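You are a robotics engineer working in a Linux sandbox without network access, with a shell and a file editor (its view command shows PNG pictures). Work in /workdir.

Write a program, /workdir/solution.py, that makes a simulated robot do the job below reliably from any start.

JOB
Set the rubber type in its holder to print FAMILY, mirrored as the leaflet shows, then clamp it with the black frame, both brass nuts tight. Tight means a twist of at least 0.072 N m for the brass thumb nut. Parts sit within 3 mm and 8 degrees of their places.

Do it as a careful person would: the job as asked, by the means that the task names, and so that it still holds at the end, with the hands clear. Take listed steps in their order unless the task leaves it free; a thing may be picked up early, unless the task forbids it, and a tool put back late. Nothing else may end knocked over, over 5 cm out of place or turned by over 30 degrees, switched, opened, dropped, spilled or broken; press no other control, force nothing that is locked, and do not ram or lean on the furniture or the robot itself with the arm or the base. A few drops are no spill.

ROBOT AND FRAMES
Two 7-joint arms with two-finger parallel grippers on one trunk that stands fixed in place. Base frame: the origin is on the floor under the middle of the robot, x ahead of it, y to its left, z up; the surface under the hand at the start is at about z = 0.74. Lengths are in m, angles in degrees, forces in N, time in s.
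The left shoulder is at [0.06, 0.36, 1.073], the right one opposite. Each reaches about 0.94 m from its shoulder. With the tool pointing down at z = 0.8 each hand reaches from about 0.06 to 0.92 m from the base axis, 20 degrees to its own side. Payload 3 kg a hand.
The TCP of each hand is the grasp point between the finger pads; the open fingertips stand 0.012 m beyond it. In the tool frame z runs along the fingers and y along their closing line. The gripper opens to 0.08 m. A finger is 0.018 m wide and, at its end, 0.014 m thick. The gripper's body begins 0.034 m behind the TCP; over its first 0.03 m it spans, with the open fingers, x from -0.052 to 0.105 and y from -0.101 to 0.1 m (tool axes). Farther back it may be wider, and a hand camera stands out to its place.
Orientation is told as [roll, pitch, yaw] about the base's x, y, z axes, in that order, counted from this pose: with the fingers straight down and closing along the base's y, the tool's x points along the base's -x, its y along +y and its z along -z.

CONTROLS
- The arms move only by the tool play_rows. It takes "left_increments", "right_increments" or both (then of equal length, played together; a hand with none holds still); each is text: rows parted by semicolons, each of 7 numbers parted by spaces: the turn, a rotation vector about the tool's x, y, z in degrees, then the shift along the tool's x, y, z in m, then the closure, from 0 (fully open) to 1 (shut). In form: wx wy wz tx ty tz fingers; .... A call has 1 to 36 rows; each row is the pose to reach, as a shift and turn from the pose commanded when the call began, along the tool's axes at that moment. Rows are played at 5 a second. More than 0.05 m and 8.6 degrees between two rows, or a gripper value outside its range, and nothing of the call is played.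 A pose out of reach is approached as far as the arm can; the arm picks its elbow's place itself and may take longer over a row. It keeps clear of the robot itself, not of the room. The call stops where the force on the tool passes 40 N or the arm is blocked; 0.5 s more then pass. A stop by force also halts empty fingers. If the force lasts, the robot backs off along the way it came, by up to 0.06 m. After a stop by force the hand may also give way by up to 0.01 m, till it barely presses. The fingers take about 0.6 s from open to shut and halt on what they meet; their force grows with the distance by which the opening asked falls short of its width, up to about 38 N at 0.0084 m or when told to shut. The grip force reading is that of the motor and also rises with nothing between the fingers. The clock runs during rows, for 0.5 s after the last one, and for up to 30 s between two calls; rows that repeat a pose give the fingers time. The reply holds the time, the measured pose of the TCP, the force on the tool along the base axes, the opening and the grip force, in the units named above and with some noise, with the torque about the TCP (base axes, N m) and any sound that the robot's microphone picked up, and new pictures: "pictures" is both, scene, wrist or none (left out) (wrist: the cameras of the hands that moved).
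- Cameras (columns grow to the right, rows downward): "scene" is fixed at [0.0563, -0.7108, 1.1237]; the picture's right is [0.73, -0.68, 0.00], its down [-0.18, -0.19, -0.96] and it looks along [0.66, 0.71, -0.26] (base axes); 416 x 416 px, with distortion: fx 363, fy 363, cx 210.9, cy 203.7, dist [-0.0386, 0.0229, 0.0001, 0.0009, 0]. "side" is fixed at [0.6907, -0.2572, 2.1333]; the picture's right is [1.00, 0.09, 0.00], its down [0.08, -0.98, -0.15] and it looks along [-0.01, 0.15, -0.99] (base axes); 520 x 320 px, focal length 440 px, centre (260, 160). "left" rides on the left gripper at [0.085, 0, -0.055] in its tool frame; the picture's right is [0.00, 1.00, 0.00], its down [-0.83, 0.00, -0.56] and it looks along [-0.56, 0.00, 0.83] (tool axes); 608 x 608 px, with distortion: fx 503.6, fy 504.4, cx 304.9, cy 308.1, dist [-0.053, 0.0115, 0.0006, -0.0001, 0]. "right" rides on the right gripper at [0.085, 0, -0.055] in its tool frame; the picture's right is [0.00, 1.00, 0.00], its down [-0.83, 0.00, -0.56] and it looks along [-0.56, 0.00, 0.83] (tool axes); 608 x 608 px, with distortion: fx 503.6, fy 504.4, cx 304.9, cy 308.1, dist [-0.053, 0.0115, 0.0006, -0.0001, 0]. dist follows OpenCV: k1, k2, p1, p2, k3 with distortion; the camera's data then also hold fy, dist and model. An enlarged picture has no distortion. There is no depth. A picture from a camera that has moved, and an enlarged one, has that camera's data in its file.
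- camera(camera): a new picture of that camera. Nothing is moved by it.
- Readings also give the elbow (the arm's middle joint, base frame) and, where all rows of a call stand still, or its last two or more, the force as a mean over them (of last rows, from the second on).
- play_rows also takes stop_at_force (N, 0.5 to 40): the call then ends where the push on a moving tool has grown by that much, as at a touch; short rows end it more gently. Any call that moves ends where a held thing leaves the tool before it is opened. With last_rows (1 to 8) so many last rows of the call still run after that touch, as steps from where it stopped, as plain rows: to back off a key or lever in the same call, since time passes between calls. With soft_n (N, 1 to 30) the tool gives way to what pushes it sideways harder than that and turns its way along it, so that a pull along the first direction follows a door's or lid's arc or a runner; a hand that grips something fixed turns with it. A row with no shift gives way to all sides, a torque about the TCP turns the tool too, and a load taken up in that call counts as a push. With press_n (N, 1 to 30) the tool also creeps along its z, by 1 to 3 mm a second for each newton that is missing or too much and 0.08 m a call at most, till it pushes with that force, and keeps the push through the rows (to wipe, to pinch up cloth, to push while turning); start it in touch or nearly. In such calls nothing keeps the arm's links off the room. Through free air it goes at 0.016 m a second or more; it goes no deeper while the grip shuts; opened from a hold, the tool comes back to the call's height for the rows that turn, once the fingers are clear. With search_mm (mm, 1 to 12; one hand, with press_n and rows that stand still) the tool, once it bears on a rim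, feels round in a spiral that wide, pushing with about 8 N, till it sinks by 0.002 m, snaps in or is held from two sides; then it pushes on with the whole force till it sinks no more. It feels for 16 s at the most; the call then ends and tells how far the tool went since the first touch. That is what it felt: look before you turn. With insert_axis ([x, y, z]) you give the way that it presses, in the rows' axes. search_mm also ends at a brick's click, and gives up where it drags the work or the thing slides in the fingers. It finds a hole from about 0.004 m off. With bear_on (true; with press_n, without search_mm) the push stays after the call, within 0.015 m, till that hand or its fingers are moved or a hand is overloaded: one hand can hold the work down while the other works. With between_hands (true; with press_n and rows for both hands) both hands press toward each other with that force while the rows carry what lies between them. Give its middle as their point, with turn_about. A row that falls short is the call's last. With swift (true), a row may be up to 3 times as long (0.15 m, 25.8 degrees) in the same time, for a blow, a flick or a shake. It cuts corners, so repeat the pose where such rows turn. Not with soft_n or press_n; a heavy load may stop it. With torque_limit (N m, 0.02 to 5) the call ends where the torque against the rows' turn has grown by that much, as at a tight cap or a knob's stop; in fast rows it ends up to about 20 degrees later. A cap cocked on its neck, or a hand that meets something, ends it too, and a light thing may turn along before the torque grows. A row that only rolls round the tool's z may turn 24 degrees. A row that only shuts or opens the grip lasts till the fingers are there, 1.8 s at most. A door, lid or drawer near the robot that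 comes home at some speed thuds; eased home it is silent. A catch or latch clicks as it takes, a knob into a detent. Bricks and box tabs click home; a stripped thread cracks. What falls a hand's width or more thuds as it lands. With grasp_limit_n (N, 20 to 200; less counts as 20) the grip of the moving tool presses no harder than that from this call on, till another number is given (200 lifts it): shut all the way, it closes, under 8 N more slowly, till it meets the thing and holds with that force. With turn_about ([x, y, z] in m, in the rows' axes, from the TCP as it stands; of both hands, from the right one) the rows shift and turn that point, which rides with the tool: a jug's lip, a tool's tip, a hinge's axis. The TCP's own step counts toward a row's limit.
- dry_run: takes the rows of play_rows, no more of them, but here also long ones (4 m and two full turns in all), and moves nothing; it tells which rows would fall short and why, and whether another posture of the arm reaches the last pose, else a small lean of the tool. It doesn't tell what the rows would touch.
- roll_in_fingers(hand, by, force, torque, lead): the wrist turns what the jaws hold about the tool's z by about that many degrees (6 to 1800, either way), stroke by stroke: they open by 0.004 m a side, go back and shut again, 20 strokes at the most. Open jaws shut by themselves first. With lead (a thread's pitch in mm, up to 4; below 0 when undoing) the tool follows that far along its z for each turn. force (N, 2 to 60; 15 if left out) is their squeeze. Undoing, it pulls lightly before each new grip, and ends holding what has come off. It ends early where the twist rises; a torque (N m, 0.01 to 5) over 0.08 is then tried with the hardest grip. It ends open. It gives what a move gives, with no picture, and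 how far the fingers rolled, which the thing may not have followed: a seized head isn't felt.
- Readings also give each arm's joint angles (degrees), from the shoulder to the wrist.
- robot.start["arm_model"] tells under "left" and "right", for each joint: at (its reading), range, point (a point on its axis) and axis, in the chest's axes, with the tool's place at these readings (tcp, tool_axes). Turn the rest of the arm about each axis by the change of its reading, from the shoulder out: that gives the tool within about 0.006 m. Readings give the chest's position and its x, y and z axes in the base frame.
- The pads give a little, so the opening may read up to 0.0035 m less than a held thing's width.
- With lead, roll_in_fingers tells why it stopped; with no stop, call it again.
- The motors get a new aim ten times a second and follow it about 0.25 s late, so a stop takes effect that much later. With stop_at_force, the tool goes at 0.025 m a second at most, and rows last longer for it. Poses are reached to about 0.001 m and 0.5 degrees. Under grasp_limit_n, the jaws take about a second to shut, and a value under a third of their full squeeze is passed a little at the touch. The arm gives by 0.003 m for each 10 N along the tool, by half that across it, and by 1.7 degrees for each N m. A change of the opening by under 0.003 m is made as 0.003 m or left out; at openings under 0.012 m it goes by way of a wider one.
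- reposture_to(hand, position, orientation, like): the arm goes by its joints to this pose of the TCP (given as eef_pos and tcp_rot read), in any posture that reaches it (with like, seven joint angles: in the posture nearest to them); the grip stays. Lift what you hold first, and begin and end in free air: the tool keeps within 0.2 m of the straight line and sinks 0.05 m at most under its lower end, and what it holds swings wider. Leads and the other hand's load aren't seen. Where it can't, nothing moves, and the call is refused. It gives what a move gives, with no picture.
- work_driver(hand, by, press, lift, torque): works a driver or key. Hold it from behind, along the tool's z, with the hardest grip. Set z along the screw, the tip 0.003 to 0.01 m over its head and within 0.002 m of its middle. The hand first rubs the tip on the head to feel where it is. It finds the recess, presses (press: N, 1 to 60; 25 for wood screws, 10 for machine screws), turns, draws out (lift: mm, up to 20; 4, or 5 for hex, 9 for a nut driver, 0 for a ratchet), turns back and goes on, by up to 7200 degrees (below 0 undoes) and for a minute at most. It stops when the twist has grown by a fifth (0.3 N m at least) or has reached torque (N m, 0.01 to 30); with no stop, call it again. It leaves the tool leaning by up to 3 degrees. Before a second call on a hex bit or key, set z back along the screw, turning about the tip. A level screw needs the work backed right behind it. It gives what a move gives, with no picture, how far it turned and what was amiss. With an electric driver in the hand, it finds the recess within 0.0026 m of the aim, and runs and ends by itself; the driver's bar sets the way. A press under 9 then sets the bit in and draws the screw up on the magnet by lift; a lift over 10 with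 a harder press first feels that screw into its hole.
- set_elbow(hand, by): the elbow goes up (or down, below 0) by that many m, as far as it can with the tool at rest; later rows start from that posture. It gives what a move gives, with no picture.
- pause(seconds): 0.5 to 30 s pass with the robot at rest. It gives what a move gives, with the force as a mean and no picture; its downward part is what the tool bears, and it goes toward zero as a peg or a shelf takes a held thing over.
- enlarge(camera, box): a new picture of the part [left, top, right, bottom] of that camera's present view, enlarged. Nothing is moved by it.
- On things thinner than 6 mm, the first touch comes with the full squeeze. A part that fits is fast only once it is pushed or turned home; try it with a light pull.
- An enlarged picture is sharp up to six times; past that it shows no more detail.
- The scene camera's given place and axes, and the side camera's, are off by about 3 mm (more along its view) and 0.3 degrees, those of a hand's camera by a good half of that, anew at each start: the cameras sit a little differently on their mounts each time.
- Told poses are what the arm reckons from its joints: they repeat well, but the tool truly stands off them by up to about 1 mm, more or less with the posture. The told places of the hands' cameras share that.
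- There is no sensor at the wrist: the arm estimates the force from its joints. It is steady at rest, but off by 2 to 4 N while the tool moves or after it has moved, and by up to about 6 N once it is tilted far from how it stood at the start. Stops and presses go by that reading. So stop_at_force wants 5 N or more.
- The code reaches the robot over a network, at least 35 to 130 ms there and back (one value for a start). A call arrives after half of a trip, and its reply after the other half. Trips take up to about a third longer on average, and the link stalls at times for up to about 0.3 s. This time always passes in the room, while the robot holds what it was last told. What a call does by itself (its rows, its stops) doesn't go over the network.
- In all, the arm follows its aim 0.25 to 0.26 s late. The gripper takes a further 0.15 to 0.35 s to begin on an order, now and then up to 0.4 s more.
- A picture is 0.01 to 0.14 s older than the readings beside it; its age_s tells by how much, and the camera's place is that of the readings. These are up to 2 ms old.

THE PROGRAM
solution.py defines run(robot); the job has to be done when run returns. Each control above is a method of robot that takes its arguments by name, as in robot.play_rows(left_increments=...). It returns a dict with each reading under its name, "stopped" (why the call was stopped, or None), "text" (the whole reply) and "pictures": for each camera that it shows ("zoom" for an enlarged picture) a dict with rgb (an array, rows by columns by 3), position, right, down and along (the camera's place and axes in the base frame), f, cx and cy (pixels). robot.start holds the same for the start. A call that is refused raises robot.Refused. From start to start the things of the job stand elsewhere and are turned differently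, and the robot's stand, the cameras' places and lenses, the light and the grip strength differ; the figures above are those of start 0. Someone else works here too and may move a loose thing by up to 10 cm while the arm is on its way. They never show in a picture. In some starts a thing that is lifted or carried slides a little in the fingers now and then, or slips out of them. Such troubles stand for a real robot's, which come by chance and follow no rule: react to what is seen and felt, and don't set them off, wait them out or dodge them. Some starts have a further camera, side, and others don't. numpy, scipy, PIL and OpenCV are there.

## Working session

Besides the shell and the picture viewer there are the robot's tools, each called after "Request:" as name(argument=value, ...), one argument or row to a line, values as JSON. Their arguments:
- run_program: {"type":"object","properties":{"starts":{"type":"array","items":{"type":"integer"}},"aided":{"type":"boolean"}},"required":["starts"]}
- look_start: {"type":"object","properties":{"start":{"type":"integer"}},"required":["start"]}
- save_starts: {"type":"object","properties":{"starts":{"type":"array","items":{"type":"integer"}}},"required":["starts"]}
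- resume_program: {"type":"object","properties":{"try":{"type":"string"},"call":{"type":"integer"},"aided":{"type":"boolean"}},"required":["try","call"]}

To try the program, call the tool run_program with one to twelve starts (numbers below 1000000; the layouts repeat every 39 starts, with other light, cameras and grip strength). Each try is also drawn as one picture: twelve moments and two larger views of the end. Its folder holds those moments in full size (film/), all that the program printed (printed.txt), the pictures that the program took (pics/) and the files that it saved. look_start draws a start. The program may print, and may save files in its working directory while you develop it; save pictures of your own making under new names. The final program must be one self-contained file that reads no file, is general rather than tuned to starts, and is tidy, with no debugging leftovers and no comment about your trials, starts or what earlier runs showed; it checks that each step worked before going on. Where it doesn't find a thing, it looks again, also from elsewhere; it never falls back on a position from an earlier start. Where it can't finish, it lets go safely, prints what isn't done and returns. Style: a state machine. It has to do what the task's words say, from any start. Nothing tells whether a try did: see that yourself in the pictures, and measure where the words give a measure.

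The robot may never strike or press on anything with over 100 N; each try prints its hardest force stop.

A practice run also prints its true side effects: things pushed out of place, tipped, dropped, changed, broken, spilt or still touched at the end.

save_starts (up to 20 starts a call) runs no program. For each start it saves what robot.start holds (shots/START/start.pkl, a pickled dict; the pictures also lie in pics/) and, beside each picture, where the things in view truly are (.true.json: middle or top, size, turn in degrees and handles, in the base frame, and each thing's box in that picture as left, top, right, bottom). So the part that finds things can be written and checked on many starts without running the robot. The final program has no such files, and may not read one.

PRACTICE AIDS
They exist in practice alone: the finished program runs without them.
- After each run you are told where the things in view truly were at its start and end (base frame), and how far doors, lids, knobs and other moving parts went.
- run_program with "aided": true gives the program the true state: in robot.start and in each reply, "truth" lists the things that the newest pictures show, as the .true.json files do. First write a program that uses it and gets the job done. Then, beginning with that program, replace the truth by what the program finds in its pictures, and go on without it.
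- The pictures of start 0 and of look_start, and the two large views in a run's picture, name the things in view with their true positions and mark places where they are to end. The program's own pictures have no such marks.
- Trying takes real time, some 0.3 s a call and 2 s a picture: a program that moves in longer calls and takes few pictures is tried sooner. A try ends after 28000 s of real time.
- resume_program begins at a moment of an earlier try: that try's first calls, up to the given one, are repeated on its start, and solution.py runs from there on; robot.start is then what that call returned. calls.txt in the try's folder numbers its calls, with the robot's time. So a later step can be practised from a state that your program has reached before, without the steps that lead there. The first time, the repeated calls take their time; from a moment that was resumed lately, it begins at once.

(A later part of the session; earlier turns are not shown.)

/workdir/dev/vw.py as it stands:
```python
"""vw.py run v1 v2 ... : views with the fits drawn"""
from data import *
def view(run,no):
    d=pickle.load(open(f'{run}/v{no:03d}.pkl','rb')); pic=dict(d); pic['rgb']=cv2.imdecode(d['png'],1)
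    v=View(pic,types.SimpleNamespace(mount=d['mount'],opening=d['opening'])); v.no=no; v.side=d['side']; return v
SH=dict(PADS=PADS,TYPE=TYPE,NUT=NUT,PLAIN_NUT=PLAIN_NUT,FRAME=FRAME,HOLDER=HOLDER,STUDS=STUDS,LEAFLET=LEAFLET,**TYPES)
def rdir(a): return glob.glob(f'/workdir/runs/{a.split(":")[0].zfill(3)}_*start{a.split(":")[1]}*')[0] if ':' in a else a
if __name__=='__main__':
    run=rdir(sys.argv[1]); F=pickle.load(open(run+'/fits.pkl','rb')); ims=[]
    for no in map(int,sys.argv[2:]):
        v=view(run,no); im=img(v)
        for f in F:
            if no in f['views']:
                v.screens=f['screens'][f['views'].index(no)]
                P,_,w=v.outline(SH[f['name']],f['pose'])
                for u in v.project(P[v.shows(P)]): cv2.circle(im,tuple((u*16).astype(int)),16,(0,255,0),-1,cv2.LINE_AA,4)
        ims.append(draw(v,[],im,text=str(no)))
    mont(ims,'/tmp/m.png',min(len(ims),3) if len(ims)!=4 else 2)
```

```bash
cd /workdir; sed -n 300,420p runs/024_start58/log.txt | cut -c1-260; sed -n 278,306p runs/024_start58/calls.txt | cut -c1-260; ls runs/024_start58/film runs/024_start58/pics | head -40
```

```text
  hold True nut [-0.6,0.,12.6] up [-0.023,0.,-1.] open 0.0198
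   best measure_holder v[71] q0.72 at [0.6648,0.0292,0.7651]
   fit measure_holder STUDS v[71] q0.93 d[0.5,-0.2,0.] r[0.,0.,0.]
== seat t530 call252 cpu100
   feel False err[0.6,-0.2,1.] rot[0.28,-0.05,0.15] F[-0.3, 1.0, 0.4]
   feel False err[0.4,-0.1,0.3] rot[0.23,0.03,0.15] F[-0.4, 1.4, -0.3]
   feel False err[0.1,0.1,0.] rot[0.23,0.03,0.15] F[1.2, 2.6, -1.3]
   feel True err[0.5,0.,2.3] rot[0.23,0.03,0.15] F[0.2, 1.4, -1.0]
== screw t536 call256 cpu100
   call roll_in_fingers  -> None 1030.0 [0.6651,-0.0838,0.7883] open 0.0319 F [-0.6, 1.8, -0.3] T [-0.1, -0.02, 0.13]
   call roll_in_fingers  -> None 900.0 [0.6657,-0.0847,0.7862] open 0.0319 F [-0.8, 2.3, -0.4] T [-0.21, -0.15, 0.07]
   call roll_in_fingers  -> the twist at the wrist rose to the torque asked for 256.0 [0.6647,-0.0846,0.7862] open 0.0322 F [-0.6, 1.7, -0.1] T [-0.18, -0.02, 0.09]
== confirm t695 call260 cpu101
   best measure_holder v[72] q0.80 at [0.6653,0.0284,0.7645]
   fit measure_holder STUDS v[72] q0.00 d[0.,0.,0.] r[0.,0.,0.]
   fit is_home NUT v[72] q0.91 d[0.3,0.3,-0.4] r[-1.1,0.6,0.]
nut is in its place.
== choose t695 call261 cpu101
== reach t695 call261 cpu101
  grasp nut [0.8207,0.2448,0.7492] tilt40 yaw-3 -> left c14.5 [0.8207,0.245,0.7632] y-1 p0 r-1 w31
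   fit reach NUT v[73] q0.86 d[-0.1,-0.2,0.] r[0.,-0.1,0.1]
   feel False err[0.,0.5,-0.6] rot[-0.1,-0.11,0.14] F[1.0, -0.1, 0.6]
   feel False err[0.3,0.3,-0.1] rot[-0.1,-0.11,0.14] F[0.5, 0.4, 0.7]
== lift t709 call266 cpu103
== bring t712 call268 cpu103
== set_down t712 call268 cpu103
  setdown [0.4927,0.0196,0.7598] y-60 p-27 r0 tilt 13
   posture left [0.4921,0.0198,0.804] y-60 p-27 r0 [9.,31.,25.,139.,-4.,-12.,-28.] ik [42.,28.,3.,127.,96.,6.,-110.] elbow [0.28, 0.2899, 1.3039]
   fit measure_hold NUT v[74] q0.77 d[0.9,-1.2,0.4] r[-1.9,-1.5,-0.1]
  hold True nut [-8.9,-0.1,15.6] up [-0.608,-0.007,-0.794] open 0.0195
  setdown [0.4919,0.0208,0.759] y-60 p-27 r0 tilt 10
   feel False err[0.5,-0.4,-0.8] rot[0.26,-0.05,-0.01] F[0.3, -0.7, 1.2]
   feel False err[0.,0.1,-0.4] rot[0.26,-0.05,-0.01] F[0.6, -0.4, 1.0]
   call reposture_to  -> None  [0.5789,0.6401,0.9293] open 0.0797 F [1.2, 0.1, -1.2] T [0.13, 0.02, 0.08]
  add nut [0.4948,0.0171,0.7455] tilt0 yaw-125
== choose t737 call280 cpu105
== reach t737 call280 cpu105
  grasp nut [0.4948,0.0171,0.7455] tilt0 yaw-125 -> left c0.0 [0.4948,0.0171,0.7535] y-140 p0 r0 w31
   posture left [0.4959,0.0176,0.7977] y-140 p0 r0 [-1.,36.,37.,123.,-40.,34.,-74.] ik [38.,28.,1.,126.,-1.,26.,-101.] elbow [0.2992, 0.3149, 1.2901]
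   fit reach NUT v[77] q0.91 d[0.5,0.6,-0.1] r[0.,0.,-0.1]
   feel False err[0.6,-0.2,-0.3] rot[0.09,-0.26,0.42] F[0.3, -0.7, -0.5]
   feel False err[0.,-0.1,-0.2] rot[0.09,-0.26,0.32] F[1.3, -0.3, -0.3]
== lift t750 call284 cpu106
== bring t752 call286 cpu106
   fit measure_hold NUT v[78] q0.88 d[1.2,-0.7,-1.] r[1.,1.6,0.]
  hold True nut [-1.6,0.,14.2] up [-0.028,-0.001,-1.] open 0.0201
   best measure_holder v[78] q0.71 at [0.6637,0.029,0.7623]
   fit measure_holder STUDS v[78] q0.74 d[0.,-0.1,0.] r[0.,0.,0.]
== seat t757 call288 cpu106
   feel False err[0.4,-0.3,0.3] rot[0.36,-0.31,0.29] F[0.7, 0.1, 1.1]
   feel False err[0.1,0.,0.4] rot[0.36,-0.31,0.29] F[2.0, 0.3, 0.7]
   feel False err[-0.1,0.1,0.3] rot[0.36,-0.31,0.29] F[2.4, 0.2, 2.4]
   feel True err[0.6,0.3,4.] rot[0.27,-0.26,0.38] F[0.8, -0.7, 2.5]
   call play_rows search -> stopped in row 5 (left hand): it sank and bears again, or is held from two sides; the commanded pose is now the measured one  [0.6625,0.1424,0.791] open 0.0198 F [3.5, -0.2, 0.5] T [0.04, 0.29, 0.03]
== set_down t771 call294 cpu106
  setdown [0.4941,0.0156,0.7543] y-30 p-2 r0 tilt 0
   fit measure_hold NUT v[79] q0.80 d[-0.8,0.4,-0.6] r[-0.7,-0.2,0.]
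  hold True nut [-0.6,-0.1,14.9] up [-0.019,0.007,-1.] open 0.0198
  setdown [0.495,0.0152,0.755] y-30 p-1 r0 tilt 0
   feel True err[-0.3,0.6,13.6] rot[-0.39,0.12,0.09] F[1.1, -0.2, -3.1]
== survey t783 call303 cpu116
   DRIFT [0.5,-0.2,0.7]
   DRIFT [0.2,-0.4,0.6]
   DRIFT [0.,-0.1,0.6]
   DRIFT [0.5,-0.2,0.4]
   DRIFT [0.1,0.,0.6]
   DRIFT [0.3,-0.2,0.7]
  add nut [0.7014,-0.1622,0.7547] tilt81 yaw122
== choose t1196 call432 cpu363
== reach t1196 call432 cpu363
  grasp nut [0.7014,-0.1622,0.7547] tilt81 yaw122 -> right c6.7 [0.7014,-0.1622,0.7627] y-85 p0 r0 w31
   fit reach NUT v[145] q0.46 d[1.2,5.3,0.] r[0.,0.,-0.6]
== survey t1208 call434 cpu364
  add nut [0.6796,-0.1209,0.7643] tilt46 yaw145
== choose t1259 call454 cpu401
== reach t1259 call454 cpu401
  grasp nut [0.6796,-0.1209,0.7643] tilt46 yaw145 -> right c13.5 [0.6765,-0.1216,0.7746] y134 p12 r-20 w33
   fit reach NUT v[156] q0.63 d[-3.3,2.7,0.] r[0.,0.,0.]
   feel True err[0.4,-0.5,10.7] rot[-0.17,0.01,-0.24] F[-0.6, -0.3, 1.0]
== survey t1286 call462 cpu409
   fit identify TYPE v[165, 166] q0.65 d[0.3,0.4,-0.2] r[0.6,0.6,0.3]
   fit identify TYPE v[167, 168] q0.64 d[-0.2,-0.1,0.2] r[0.2,-0.3,0.]
   fit identify TYPE v[169, 170] q0.66 d[0.,0.,0.] r[0.1,0.,0.]
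   fit identify TYPE v[179, 180] q0.66 d[0.,-0.1,-0.2] r[-0.4,0.1,0.]
   DRIFT [0.4,0.5,0.3]
   DRIFT [0.5,0.,0.3]
   DRIFT [0.1,-0.4,0.5]
   DRIFT [-0.2,0.,0.6]
   posture right [0.4123,0.244,1.0365] y30 p2 r0 [39.,33.,28.,81.,-14.,72.,38.] ik [59.,30.,1.,81.,0.,70.,30.] elbow [0.2172, -0.1849, 1.299]
   call reposture_to  -> None  [0.579,0.641,0.9294] open 0.0794 F [1.0, -1.9, -0.9] T [0.26, -0.05, 0.03]
   fit identify TYPE v[236, 237] q0.65 d[-0.3,0.,0.3] r[0.2,0.5,1.3]
  add nut [0.5071,0.022,0.7499] tilt17 yaw-14
== choose t1861 call639 cpu748
== reach t1861 call639 cpu748
  grasp nut [0.5071,0.022,0.7499] tilt17 yaw-14 -> right c0.1 [0.5086,0.0215,0.7577] y-14 p12 r1 w31
   fit reach NUT v[244] q0.53 d[-0.4,4.9,0.] r[0.,0.,-0.3]
   feel True err[2.3,-2.9,9.9] rot[0.2,0.16,0.45] F[-0.2, 1.3, 1.4]
  add nut [0.5065,0.0221,0.75] tilt8 yaw14
== choose t1883 call647 cpu757
== reach t1883 call647 cpu757
  grasp nut [0.5065,0.0221,0.75] tilt8 yaw14 -> right c0.0 [0.5069,0.0214,0.758] y-151 p-0 r-6 w31
   posture right [0.5088,0.0171,0.8023] y-151 p0 r-6 [3.,38.,35.,118.,-29.,32.,-152.] ik [39.,31.,1.,119.,11.,29.,-179.] elbow [0.305, -0.299, 1.2801]
   fit reach NUT v[247] q0.43 d[-4.,2.3,0.1] r[0.,0.,0.]
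== survey t1898 call649 cpu757
   fit identify TYPE v[252, 253] q0.56 d[-0.4,0.4,0.5] r[-0.1,0.2,-1.]
  add nut [0.6116,-0.0625,0.7623] tilt96 yaw105
== choose t1960 call670 cpu802
== reach t1960 call670 cpu802
  grasp nut [0.6116,-0.0625,0.7623] tilt96 yaw105 -> right c11.7 [0.6083,-0.0626,0.7736] y44 p-18 r-17 w31
   fit reach NUT v[258] q0.33 d[-0.7,1.8,0.] r[0.,0.,-0.8]
== survey t1975 call672 cpu803
   fit identify TYPE v[265, 266] q0.67 d[0.1,0.,-0.2] r[-0.1,-0.1,0.2]
   DRIFT [-0.5,-0.3,-0.1]
   DRIFT [-0.5,-0.2,-0.6]
  add nut [0.5073,0.0217,0.7495] tilt8 yaw-2
== choose t2086 call708 cpu882
== reach t2086 call708 cpu882
  grasp nut [0.5073,0.0217,0.7495] tilt8 yaw-2 -> right c0.0 [0.5079,0.021,0.7575] y42 p-0 r7 w31
   fit reach NUT v[277] q0.53 d[-2.2,2.9,0.] r[0.,0.,0.2]
   feel True err[4.,-3.7,17.2] rot[-0.03,0.,-0.47] F[-2.6, 1.9, 1.5]
   DRIFT [-0.2,-0.2,-0.5]
278 734.5 s enlarge
279 737.4 s play_rows
280 737.4 s enlarge
281 745.9 s play_rows
282 746.0 s enlarge
283 747.6 s play_rows
284 749.6 s play_rows
285 750.8 s play_rows
286 752.4 s play_rows
287 756.6 s play_rows
288 756.7 s camera
289 758.8 s play_rows
290 760.1 s play_rows
291 761.3 s play_rows
292 762.6 s play_rows
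293 769.1 s play_rows
294 770.7 s play_rows
295 773.3 s play_rows
296 773.6 s camera
297 775.2 s play_rows
298 776.6 s play_rows
299 778.2 s play_rows
300 779.5 s play_rows
301 779.5 s enlarge
302 782.6 s play_rows
303 782.7 s enlarge
304 793.5 s play_rows
305 793.6 s camera
306 796.6 s play_rows
runs/024_start58/film:
00_0s.png
01_52s.png
02_118s.png
03_257s.png
04_406s.png
05_694s.png
06_955s.png
07_1192s.png
08_1482s.png
09_2047s.png
10_2524s.png
11_3073s.png

runs/024_start58/pics:
000_left.json
000_left.png
000_right.json
000_right.png
000_scene.json
000_scene.png
000_side.json
000_side.png
006_right.json
006_right.png
009_right.json
009_right.png
011_right.json
011_right.png
014_right.json
014_right.png
016_right.json
016_right.png
019_right.json
019_right.png
021_right.json
021_right.png
025_left.json
025_left.png
028_left.json
```

```bash
cd /workdir; cat src/b_arm.py; cat dev/vv.py
```

```text
# ---------------------------------------------------------------- arms

MOUNT = pose(turn(Y, -34.22) @ turn(Z, 90), np.array([85, 0, -55]) * MM)
FULL_OPENING = 80 * MM
EASY_POSTURE = np.array([5.0, 15.0, 0.0, 110.0, 0.0, 55.0, 5.0])


class Chain:
    """The kinematics of one arm, for many poses at once."""

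    def __init__(self, start, side):
        model = start['arm_model'][side]
        chest = pose(np.array(start['chest axes']).T, start['chest position'])
        self.zero = np.radians(model['at'])
        self.limits = np.radians(model['range'])
        self.points = carry(chest, model['point'])
        self.axes = unit(np.array(model['axis']) @ chest[:3, :3].T)
        self.tool = chest @ pose(Rotation.from_matrix(np.array(model['tool_axes']).T).as_matrix(), model['tcp'])
        self.sense = np.sign(self.axes[6] @ self.tool[:3, 2])

    def forward(self, joints):
        """The tool's axes, its place and the Jacobian for each row of joint angles."""
        rotation, shift = np.tile(np.eye(3), (len(joints), 1, 1)), np.zeros((len(joints), 3))
        axes, points = [], []
        for axis, point, change in zip(self.axes, self.points, (joints - self.zero).T):
            axes.append(rotation @ axis)
            points.append(rotation @ point + shift)
            rotation = rotation @ Rotation.from_rotvec(change[:, None] * axis).as_matrix()
            shift = points[-1] - rotation @ point
        place = rotation @ self.tool[:3, 3] + shift
        axes, points = np.stack(axes, 1), np.stack(points, 1)
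        jacobian = np.concatenate([np.cross(axes, place[:, None] - points), 0.3 * axes], 2)
        return rotation @ self.tool[:3, :3], place, jacobian.transpose(0, 2, 1)

    def solve(self, poses):
        """Joint angles in degrees for tool poses, elbow up, and whether each pose was met."""
        poses = np.asarray(poses)
        joints = np.tile(np.radians(EASY_POSTURE), (len(poses), 1))
        freedom = np.array([1, 1, 0.15, 1, 1, 1, 1])
        rotation = self.forward(joints)[0]
        twist = rotation.transpose(0, 2, 1) @ poses[:, :3, :3]
        joints[:, 6] += self.sense * np.arctan2(twist[:, 1, 0] - twist[:, 0, 1], twist[:, 0, 0] + twist[:, 1, 1])
        for _ in range(22):
            rotation, place, jacobian = self.forward(joints)
            spin = Rotation.from_matrix(poses[:, :3, :3] @ rotation.transpose(0, 2, 1)).as_rotvec()
            error = np.c_[poses[:, :3, 3] - place, 0.3 * spin]
            jacobian = jacobian * freedom
            gram = jacobian @ jacobian.transpose(0, 2, 1) + 1e-4 * np.eye(6)
            step = (jacobian.transpose(0, 2, 1) @ np.linalg.solve(gram, error[..., None]))[..., 0] * freedom
            joints += step / np.maximum(1, abs(step).max(1, keepdims=True) / 0.4)
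            joints[:, 3] = joints[:, 3].clip(math.radians(28), None)
        middle = self.limits[6].mean()
        joints[:, 6] = (joints[:, 6] - middle + math.pi) % math.tau - math.pi + middle
        return np.degrees(joints), np.linalg.norm(error, axis=1) < 1 * MM

    def ease(self, poses):
        """For each pose, how many degrees the joints keep from a limit or a stretched arm; below 0 if out of reach."""
        joints, met = self.solve(poses)
        limits = np.degrees(self.limits)
        limits[[1, 3], 0] = -25, 28
        return np.where(met, np.minimum(joints - limits[:, 0], limits[:, 1] - joints).min(1), -90)


class Arm:
    """One arm with its gripper and camera."""

    def __init__(self, robot, side):
        self.robot, self.side = robot, side
        self.sign = 1 if side == 'left' else -1
        self.rest = pose(DOWN, [0.58, 0.64 * self.sign, 0.93])
        self.reply = robot.start
        self.chain = Chain(robot.start, side)
        self.closure = 1 - min(self.opening / FULL_OPENING, 1)
        self.offset = carry(camera_pose(robot.start['pictures'][side]), inverse(MOUNT)[:3, 3]) - self.reply[side + '_eef_pos']
        self.mount = MOUNT
        self.aim = self.pose

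    @property
    def pose(self):
        """The tool's pose, shifted so that it agrees with the told place of the hand's camera."""
        axes = Rotation.from_euler('xyz', self.reply[self.side + '_tcp_rot'], degrees=True).as_matrix()
        return pose(axes @ DOWN, self.reply[self.side + '_eef_pos'] + self.offset)

    @property
    def opening(self):
        return self.reply[self.side + '_opening']

    @property
    def strain(self):
        """By how many degrees the joints have wandered from the easiest posture for the pose."""
        return abs(self.reply[self.side + '_joint angles'] - self.chain.solve([self.pose])[0][0]).max()

    def call(self, control, **arguments):
        """Calls a control of the robot, keeps its readings and tells why it stopped, if it did."""
        self.reply = getattr(self.robot, control)(**arguments)
        self.aim = self.pose
        return self.reply['stopped']

    def play(self, poses, **options):
        """Plays poses as rows; tells why it stopped short, if it did.

        Rows count from the pose last aimed at. The arm leaves out very small steps, so small misses are not chased.
        """
        while poses:
            count = len(poses) if len(poses) <= 36 else min(36, len(poses) - 6)
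            steps = [inverse(self.aim) @ goal for goal in poses[:count]]
            rows = [[*turn_of(step[:3, :3]), *step[:3, 3], self.closure] for step in steps]
            text = ';'.join(' '.join(f'{value:.5f}' for value in row) for row in rows)
            stopped = self.call('play_rows', **{self.side + '_increments': text}, pictures='none', **options)
            if stopped:
                return stopped
            last, poses = poses[count - 1], poses[count:]
            distance, twist = gap(last, self.pose)
            if distance < 2.5 * MM and twist < 0.8 and 'press_n' not in options:
                self.aim = shifted(last, 0.3 * (self.pose - last)[:3, 3])
        return None

    def path(self, corners, stride=35 * MM, twist=7.0):
        """For each leg from corner to corner, poses on a straight line; the hand turns the way its last joint allows."""
        wrists = self.chain.solve(corners)[0][:, 6] * -self.chain.sense
        legs = []
        for start, goal, wrist in zip(corners, corners[1:], np.diff(wrists)):
            (lean0, yaw0), (lean1, yaw1) = lean_and_yaw(start[:3, :3]), lean_and_yaw(goal[:3, :3])
            spin = (yaw1 - yaw0 - wrist + 180) % 360 - 180 + wrist
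            line = goal[:3, 3] - start[:3, 3]
            count = math.ceil(max(np.linalg.norm(line) / stride, (abs(spin) + np.linalg.norm(lean1 - lean0)) / twist))
            legs.append([pose(Rotation.from_rotvec(lean0 + share * (lean1 - lean0), degrees=True).as_matrix()
                              @ hand_turn(yaw0 + share * spin), start[:3, 3] + share * line)
                         for share in np.linspace(0, 1, count + 1)[1:]])
        return legs

    def move(self, goal, stride=35 * MM, **options):
        """Moves in a straight line, so much a row; tells why it stopped short, if it did."""
        return self.play(self.path([self.aim, goal], stride)[0] + [goal], **options)

    def unwind(self, rest):
        """Goes by its joints to the easiest posture at an upright pose; tells why it stopped short, if it did."""
        return self.call('reposture_to', hand=self.side, position=rest[:3, 3].tolist(), orientation=[0, 0, 0],
                         like=self.chain.solve([rest])[0][0].tolist())

    def grip(self, opening):
        """Sets the fingers; as a stop by force halts them, it tries again after one."""
        self.closure = 1 - min(opening / FULL_OPENING, 1)
        for _ in range(3):
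            if not self.play([self.aim] * 2):
                break

    def view(self, target=None, width=None):
        """A picture of the hand's camera: the whole, or an enlarged one of so much width around a point."""
        if target is None:
            view = View(self.robot.camera(camera=self.side)['pictures'][self.side], self)
            return self.calibrated(view) if self.mount is MOUNT and self.opening > FULL_OPENING - MM else view
        lens = self.robot.start['pictures'][self.side]
        size = lens['rgb'].shape[0]
        x, y, depth = carry(inverse(self.pose @ self.mount), target)
        half = int(np.clip(lens['f'] * width / depth / 2, size / 11.5, size / 2))
        column, row = np.clip([lens['cx'] + lens['f'] * x / depth, lens['cy'] + lens['f'] * y / depth],
                              half, size - half).astype(int).tolist()
        box = [column - half, row - half, column + half, row + half]
        return View(self.robot.enlarge(camera=self.side, box=box)['pictures']['zoom'], self)

    def calibrated(self, view):
        """Finds from the open pads in a picture how the camera sits on its mount; gives the view, corrected."""
        bare = copy.copy(view)
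        bare.screens = []
        pads, agreement = fit(PADS, [bare], view.tool, (4, 3, 2, 1, 0.5, 0.4), (4, 4, 4, 0.1, 0.1, 0.15), view.tool[:3, :3])
        if agreement > 0.8:
            self.mount = inverse(pads) @ view.pose
            view.pose = view.tool @ self.mount
        return view


def camera_pose(picture):
    axes = np.array([picture['right'], picture['down'], picture['along']], float).T
    return pose(Rotation.from_matrix(axes).as_matrix(), picture['position'])


def looking_at(target, distance, yaw, pitch=0.0):
    """The tool pose at which the hand's camera has a point in the middle of its picture."""
    axes = hand_turn(yaw, pitch)
    return pose(axes, target - axes @ carry(MOUNT, distance * Z))

"""vv.py run:start:v ... raw views (with fits drawn if trailing +)"""
from vw import *
ims=[]
for a in sys.argv[1:]:
    r,s,no=a.rstrip('+').split(':'); run=rdir(r+':'+s); no=int(no); v=view(run,no); im=img(v)
    if a.endswith('+'):
        for f in pickle.load(open(run+'/fits.pkl','rb')):
            if no in f['views']:
                v.screens=f['screens'][f['views'].index(no)]
                P,_,w=v.outline(SH[f['name']],f['pose'])
                for u in v.project(P[v.shows(P)]): cv2.circle(im,tuple((u*16).astype(int)),16,(0,255,0),-1,cv2.LINE_AA,4)
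    ims.append(draw(v,[],im,text=a))
mont(ims,'/tmp/m.png',min(len(ims),3) if len(ims)!=4 else 2)
```

```bash
cd /workdir/dev; python vv.py 24:58:78+ 24:58:79+ 24:58:80 24:58:81 24:58:82 24:58:72+
```

```text
(no output)
```

View /tmp/m.png

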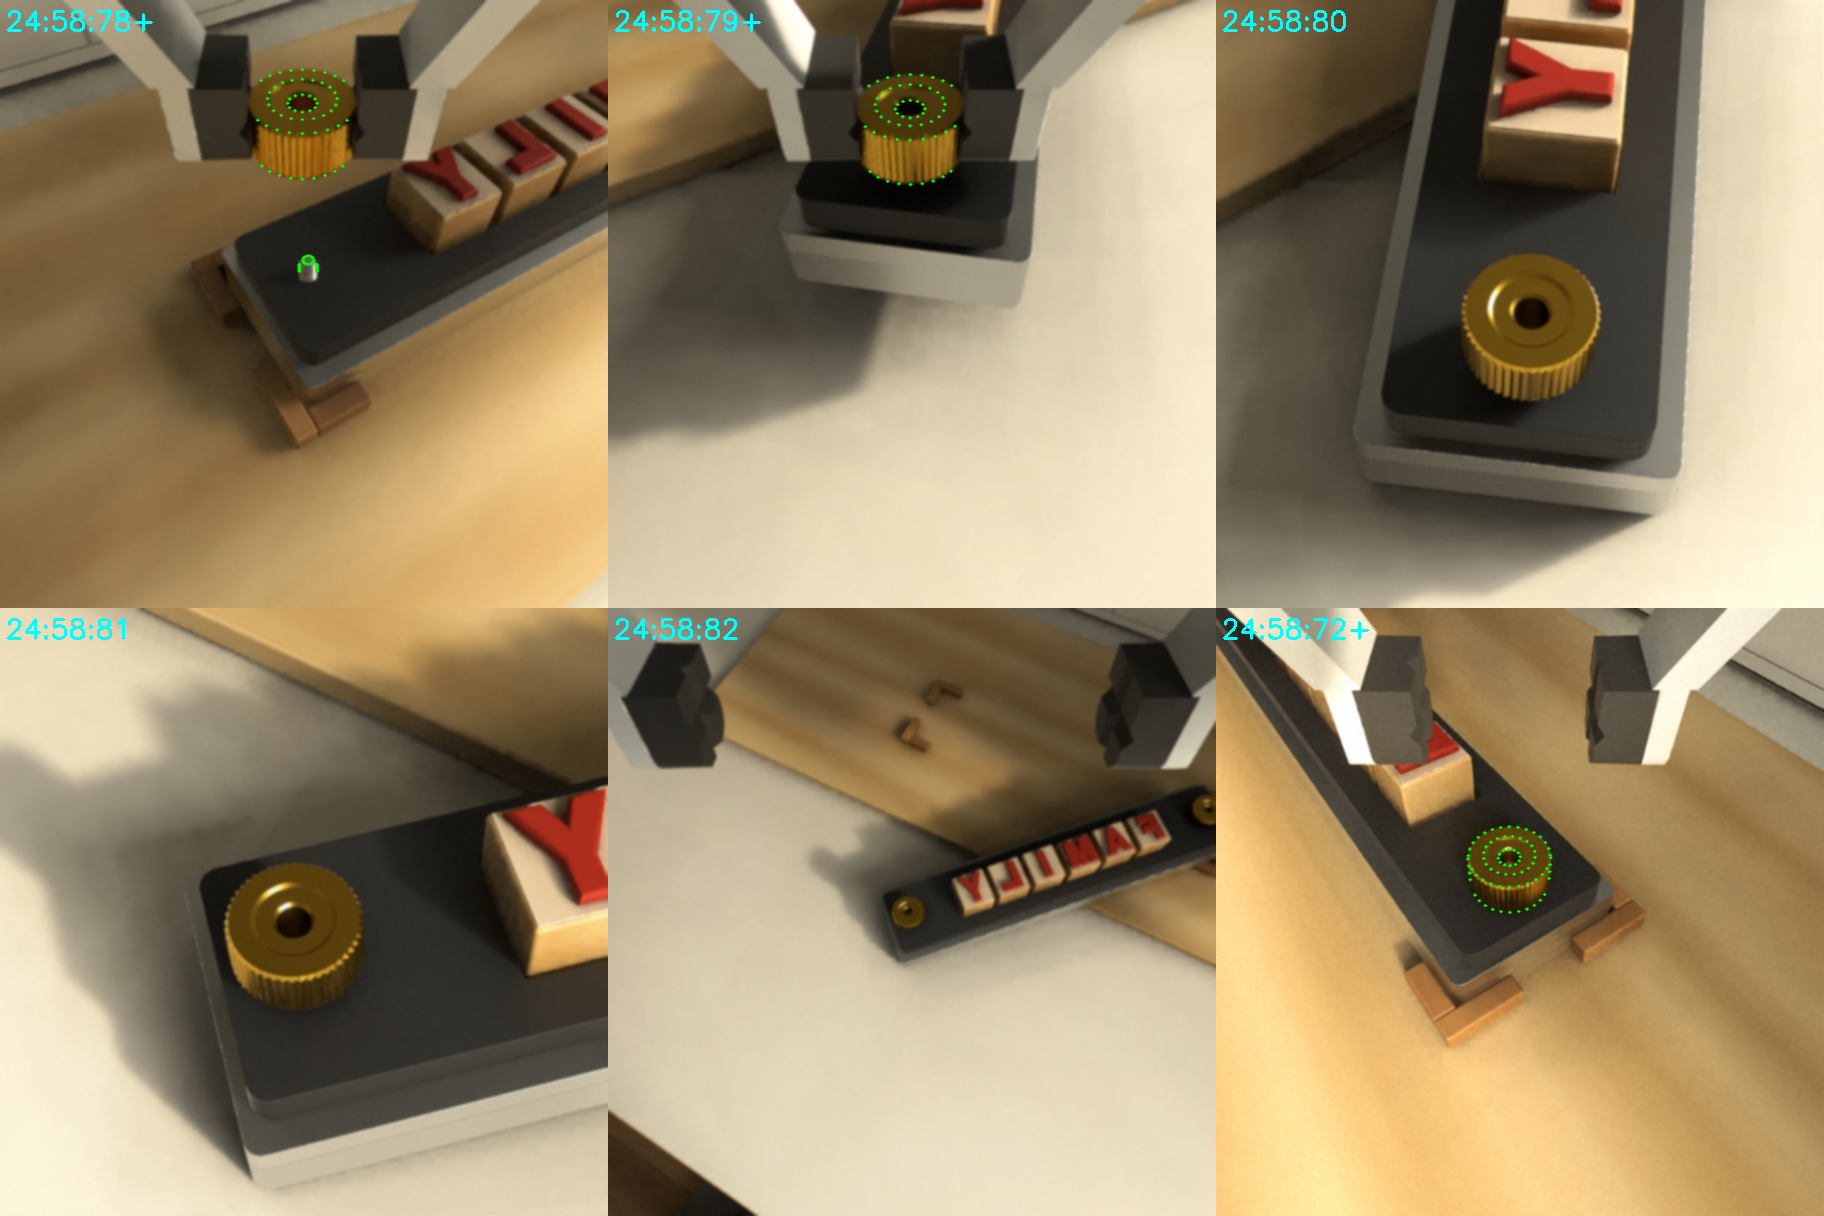

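```bash
cd /workdir; for d in runs/024_* runs/023_* runs/022_*; do echo "$d: $(grep 'best measure_holder' $d/log.txt $d/printed.txt 2>/dev/null | sed 's/.*q\([0-9.]*\) at \[.*,.*,\(.*\)\]/\2/' | awk '{printf "%.1f ", ($1-0.765)*1000}')"; done; echo; for d in runs/024_*; do echo $d; grep -B3 '== screw' $d/log.txt | grep -E 'feel True|search' | cut -c1-150; done; cat src/d_vision.py | sed -n 1,175p
```

```text
runs/024_start43: -3.1 -3.6 -0.2 -0.7 -1.6 -1.6 -1.0 -1.5 -1.2 -1.6 -1.0 -0.8 -0.7 -1.0 -1.1 -0.6 -0.7 -1.0 -1.7 -0.8 -0.8 
runs/024_start45: -0.8 -1.0 -0.9 -1.4 -0.9 -1.4 -0.2 -0.9 -2.1 -1.0 -0.3 -0.3 -0.4 -0.5 -0.7 -0.5 -0.7 -0.7 0.0 -1.1 -1.0 -0.9 
runs/024_start51: -1.2 -1.1 -0.4 0.0 -0.8 -1.3 0.0 -0.2 -1.1 -1.2 -0.3 -0.3 -0.2 -0.6 -0.5 -1.2 -1.4 -0.8 -1.0 -0.2 -0.4 
runs/024_start53: -0.9 -1.1 -0.3 -0.2 0.1 0.3 0.3 -0.2 0.2 -0.9 0.4 0.1 -0.1 -0.3 -0.6 0.0 -0.1 -0.1 -0.3 0.0 -0.2 
runs/024_start58: -1.4 -1.5 -1.5 -1.6 -1.1 -1.9 -0.3 0.0 -1.2 -2.0 -0.2 -0.1 -0.3 -0.2 -0.6 0.1 -0.5 -2.7 
runs/024_start60: -1.0 -1.6 -0.3 -0.3 -1.1 -1.3 0.4 -0.3 -1.3 -1.6 -0.4 -0.1 0.2 -0.3 -0.8 -0.1 -0.2 -2.2 -1.8 -0.8 -0.9 
runs/024_start62: -1.3 -1.6 -0.6 -0.8 -1.0 -1.0 -1.3 -1.8 -1.4 -1.7 -0.2 -0.2 -0.4 -1.3 -1.0 -0.7 -0.9 -0.8 -1.1 -1.2 -1.0 
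runs/024_start77: -1.5 -1.6 -0.5 -0.5 -1.1 -1.3 -1.1 -1.2 -1.0 -1.7 -0.7 -1.1 -0.6 -0.6 0.0 -0.2 -1.1 -2.1 -1.0 -1.0 -0.7 
runs/023_start43: 
runs/022_start39: -1.2 -1.2 -1.4 -1.7 -1.2 -1.0 -1.5 -1.3 -1.2 -1.3 -1.2 -1.3 -1.4 -1.0 -0.8 -0.9 -1.4 -1.2 -0.8 -1.2 
runs/022_start43: -3.0 -3.3 -0.7 -0.7 -1.5 -1.4 
runs/022_start44: -0.7 -0.8 0.2 -0.1 -0.1 -0.1 0.3 0.0 -0.9 -1.3 0.3 0.2 0.3 0.3 0.5 0.2 0.3 0.6 -0.6 -0.5 
runs/022_start58: -1.3 -1.3 -0.9 -1.3 -1.3 -1.3 
runs/022_start60: -1.3 -1.3 -0.2 0.0 -0.9 -1.3 -0.1 0.1 -0.9 -0.8 0.3 0.0 0.2 -1.0 -0.1 0.0 -0.6 -0.4 -0.3 -0.5 -0.5 
runs/022_start77: -1.3 -1.2 -0.5 -0.2 -1.4 -1.0 -1.0 -0.9 -1.4 -1.4 0.1 -0.1 -0.1 -0.9 -0.2 -1.3 

runs/024_start43
   feel True err[-0.6,0.7,3.2] rot[-0.03,0.2,-0.22] F[-0.9, -2.3, 0.5]
   feel True err[0.,0.2,2.9] rot[-0.12,-0.28,0.38] F[-0.4, -0.5, 0.7]
   feel True err[-0.3,-0.4,0.4] rot[-0.1,0.05,-0.03] F[-2.4, -1.8, -0.3]
runs/024_start45
   feel True err[0.2,0.,2.] rot[0.02,-0.17,0.16] F[-1.2, -0.6, -0.4]
runs/024_start51
   feel True err[0.,0.2,2.7] rot[0.02,0.35,-0.22] F[0.4, -0.6, 0.8]
runs/024_start53
   feel True err[0.3,0.2,2.4] rot[0.12,-0.06,-0.21] F[-0.7, 0.4, 4.6]
   feel True err[0.,0.,1.9] rot[0.04,0.18,0.23] F[-0.6, 2.3, 4.9]
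runs/024_start58
   feel True err[0.5,0.,2.3] rot[0.23,0.03,0.15] F[0.2, 1.4, -1.0]
runs/024_start60
   feel True err[-0.1,-0.3,3.3] rot[-0.01,0.08,0.09] F[2.2, 1.3, 0.9]
runs/024_start62
   feel True err[-0.4,-0.4,2.8] rot[-0.07,-0.09,-0.16] F[0.6, 1.0, -4.4]
runs/024_start77
   feel True err[0.1,0.3,3.1] rot[-0.11,0.16,0.33] F[1.2, -1.0, 0.9]

# ---------------------------------------------------------------- seeing

class View:
    """An undistorted picture with the pose of its camera."""

    def __init__(self, picture, arm):
        self.focal = np.array([picture['f'], picture.get('fy', picture['f'])])
        self.centre = np.array([picture['cx'], picture['cy']]) - 0.5
        rgb = picture['rgb']
        if 'dist' in picture:
            lens = np.array([[self.focal[0], 0, self.centre[0]], [0, self.focal[1], self.centre[1]], [0, 0, 1]])
            rgb = cv2.undistort(rgb, lens, np.array(picture['dist']))
        self.log = np.log(cv2.GaussianBlur(rgb.astype(np.float32), (0, 0), 0.9) + 12)
        self.grain = np.median(np.linalg.norm(self.log[:, 2::4] - self.log[:, :-2:4], axis=2)) / 2
        self.red = redness(self)
        self.tool = camera_pose(picture) @ inverse(MOUNT)
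        self.pose = self.tool @ arm.mount
        half = arm.opening / 2 / MM
        self.screens = [(self.tool, [box((-12, 10.2), sorted((side * (half - 0.7), side * (half + 30))), (-40, 13))
                                     for side in (1, -1)])]

    @property
    def eye(self):
        return self.pose[:3, 3]

    def project(self, points):
        local = (points - self.eye) @ self.pose[:3, :3]
        return local[..., :2] / np.maximum(local[..., 2:], 1e-3) * self.focal + self.centre

    def sample(self, points, image=None):
        """The picture's values at a two-dimensional array of points."""
        pixels = self.project(points).astype(np.float32)
        return cv2.remap(self.log if image is None else image, pixels, None, cv2.INTER_LINEAR,
                         borderMode=cv2.BORDER_REPLICATE)

    def behind(self, screens):
        """The same view, with more (pose, boxes) screens than the fingers."""
        view = copy.copy(self)
        view.screens = self.screens + screens
        return view

    def shows(self, points):
        """Whether points are in the picture and not behind a screen."""
        pixels = self.project(points)
        free = ((pixels > 8) & (pixels < np.array(self.log.shape[1::-1]) - 8)).all(-1)
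        for frame, solids in self.screens:
            local, eye = carry(inverse(frame), points), carry(inverse(frame), self.eye)
            for solid in solids:
                free &= ~pierces(local, eye, solid)
        return free

    def outline(self, shape, placing):
        points, along, weight = shape.outline(carry(inverse(placing), self.eye))
        return carry(placing, points), along @ placing[:3, :3].T, weight

    def strength(self, slope):
        """How surely a change of colour for each pixel is an edge, from 0 to 1."""
        return np.clip((slope - 1.5 * self.grain - 0.002) / 0.025, 0, 1)

    def profiles(self, points, along, reach):
        """For each edge point: the direction across its edge, a pixel's size there, and the change of colour
        along that direction, in steps of half a pixel."""
        across = unit(np.cross(along, points - self.eye))
        pixel = np.linalg.norm(points - self.eye, axis=1) / self.focal[0]
        count = int(max(reach / np.median(pixel), 1.5) * 2) + 3
        line = points[:, None] + np.outer(pixel, np.arange(-count, count + 1) / 2)[..., None] * across[:, None]
        colour = sum(self.sample(line + side * (pixel[:, None] * along)[:, None]) for side in (-2, 0, 2)) / 3
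        return across, pixel, np.linalg.norm(colour[:, 4:] - colour[:, :-4], axis=2) / 2

    def edges_near(self, points, along, reach):
        """For each edge point: the direction across its edge, how far along that an edge lies, and its strength."""
        across, pixel, slope = self.profiles(points, along, reach)
        before, here, after = slope[:, :-2], slope[:, 1:-1], slope[:, 2:]
        count = here.shape[1] // 2
        peaks = (here >= before) & (here >= after)
        merit = peaks * np.sqrt(here) * np.exp(-np.linspace(-1, 1, 2 * count + 1) ** 2)
        best = np.arange(len(points)), merit.argmax(1)
        before, here, after = before[best], here[best], after[best]
        between = np.clip(0.5 * (before - after) / np.minimum(before - 2 * here + after, -1e-9), -1, 1)
        return across, (best[1] - count + between) / 2 * pixel, self.strength(here) * peaks[best], pixel

    def best_shift(self, shape, placing, reach):
        """The shift across the line of sight that lays most of a shape's edges on edges of the picture."""
        points, along, weight = self.outline(shape, placing)
        free = self.shows(points)
        if free.sum() < 5:
            return np.zeros(3)
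        across, pixel, slope = self.profiles(points[free], along[free], 1.5 * reach)
        shifts = level_grid(0, reach / 14, 14).reshape(-1, 3) @ swing(Z, points.mean(0) - self.eye).T
        steps = np.round(2 * shifts @ across.T / pixel).astype(int) + slope.shape[1] // 2
        votes = cv2.blur(np.sqrt(slope.clip(0, 0.1)), (5, 1))[np.arange(len(slope)), steps.clip(0, slope.shape[1] - 1)]
        return shifts[(votes @ weight[free]).argmax()]


def fit(shape, views, guess, reaches=(3, 2, 1.3, -4, 1, 0.7, 0.5), doubt=(20, 20, 20, 40, 40, 40), axes=np.eye(3), hidden=0.75):
    """Moves a shape till its edges lie on those of the pictures; gives its pose and the share of edges that agree.

    Each round looks for edges so many mm to either side; a reach below 0 first tries all shifts that wide.
    The doubt tells how far off the guess may be: in mm along, and in degrees about, the given axes.
    Edges that are out of sight count against it only past the share that may be hidden.
    Several pictures need not agree exactly: each may see the shape a little shifted.
    """
    slack = np.tile((0.6, 0.6, 1.2) if len(views) > 1 else (0.001,) * 3, len(views))
    sights = [swing(Z, guess[:3, 3] - view.eye) for view in views]
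    stiffness = np.diag(1 / np.r_[np.array(doubt[:3]) * MM, np.radians(doubt[3:]), slack * MM] ** 2)
    centre = pose(guess[:3, :3].T @ axes, shape.middle)
    placing, shifts, agreement = guess, np.zeros((len(views), 3)), 0.0
    for reach in np.array(reaches) * MM:
        found, whole = [], 0.0
        for index, view in enumerate(views):
            if reach < 0:
                shifts[index] = view.best_shift(shape, placing, -reach) @ sights[index]
            seen = shifted(placing, sights[index] @ shifts[index])
            points, along, weight = view.outline(shape, seen)
            free, whole = view.shows(points), whole + weight.sum()
            if free.sum() > 4:
                across, offset, strength, pixel = view.edges_near(points[free], along[free], reach if reach > 0 else 1.2 * MM)
                local, lever = across @ (placing @ centre)[:3, :3], carry(inverse(seen @ centre), points[free])
                own = np.kron(np.eye(len(views))[index], across @ sights[index])
                found.append(np.c_[local, np.cross(lever, local), own, offset, strength, weight[free], pixel])
        if not found:
            return guess, 0.0
        found = np.vstack(found)
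        jacobian, (offset, strength, weight, pixel) = found[:, :-4], found[:, -4:].T
        strayed = inverse(guess @ centre) @ placing @ centre
        strayed = np.r_[strayed[:3, 3], np.radians(turn_of(strayed[:3, :3])), shifts.ravel()]
        scale = np.maximum(max(reach, 0) / 3 or 0.4 * MM, pixel / 2)
        step = np.zeros(len(strayed))
        for _ in range(4):
            trust = weight * strength / (scale ** 2 + (offset - jacobian @ step) ** 2) / 4
            step = np.linalg.solve(jacobian.T @ (trust[:, None] * jacobian) + stiffness,
                                   jacobian.T @ (trust * offset) - stiffness @ strayed)
        placing = placing @ centre @ pose(Rotation.from_rotvec(step[3:6]).as_matrix(), step[:3]) @ inverse(centre)
        shifts += step[6:].reshape(-1, 3)
        miss = (offset - jacobian @ step) / np.maximum(0.4 * MM, pixel)
        agreement = (weight * strength * np.exp(-miss ** 2 / 2)).sum() / max(weight.sum(), whole * (1 - hidden))
    return placing, agreement


def level_grid(centre, cell, count):
    """Points on a level square, so many cells to each side of its centre; the first index runs along x."""
    steps = np.arange(-count, count + 1) * cell
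    return centre + np.stack([*np.meshgrid(steps, steps, indexing='ij'), np.zeros((len(steps),) * 2)], -1)


def edge_maps(view, centre, cell, count, bins=12):
    """For each of some directions, where on a level plane the picture seems to have an edge that runs so."""
    grid = level_grid(centre, cell / 3, 3 * count + 1)
    flat = view.sample(grid)
    dx, dy = (cv2.Sobel(flat, cv2.CV_32F, *order) / 8 for order in ((0, 1), (1, 0)))
    xx, yy, xy = (cv2.GaussianBlur((a * b).sum(2), (0, 0), 1) for a, b in ((dx, dx), (dy, dy), (dx, dy)))
    pixel = np.linalg.norm(centre - view.eye) / view.focal[0]
    slope = np.sqrt(np.hypot(xx - yy, 2 * xy)) * min(1, 3 * pixel / cell) ** 0.5
    strength = view.strength(slope) * view.shows(grid)
    normal = np.arctan2(2 * xy, xx - yy) / 2
    maps = []
    for direction in np.arange(bins) * math.pi / bins:
        answer = (strength * np.sin(normal - direction) ** 12).astype(np.float32)
        answer = cv2.GaussianBlur(cv2.dilate(answer, np.ones((5, 5))), (0, 0), 2)[1::3, 1::3]
        maps.append(answer - 0.6 * cv2.blur(answer, (9, 9)))
    return np.array(maps)


def sweep(shape, views, turns, centre, reach, cell, rises=(0.0,), keep=10):
    """Tries a shape in all given turns at all places around a centre; gives the poses that match best."""
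    span = round(reach / cell)
    margin = round((1.5 * shape.radius + max(np.abs(rises))) / cell) + 1
    slack = round(max(np.abs(rises)) / cell) + 1
    size = 2 * (span + slack) + 1
    maps = [np.lib.stride_tricks.sliding_window_view(edge_maps(view, centre, cell, span + slack + margin), (size, size), (1, 2))
            for view in views]
    tries = []
    for rotation in turns:
        placing = pose(rotation, centre - rotation @ shape.middle)
```

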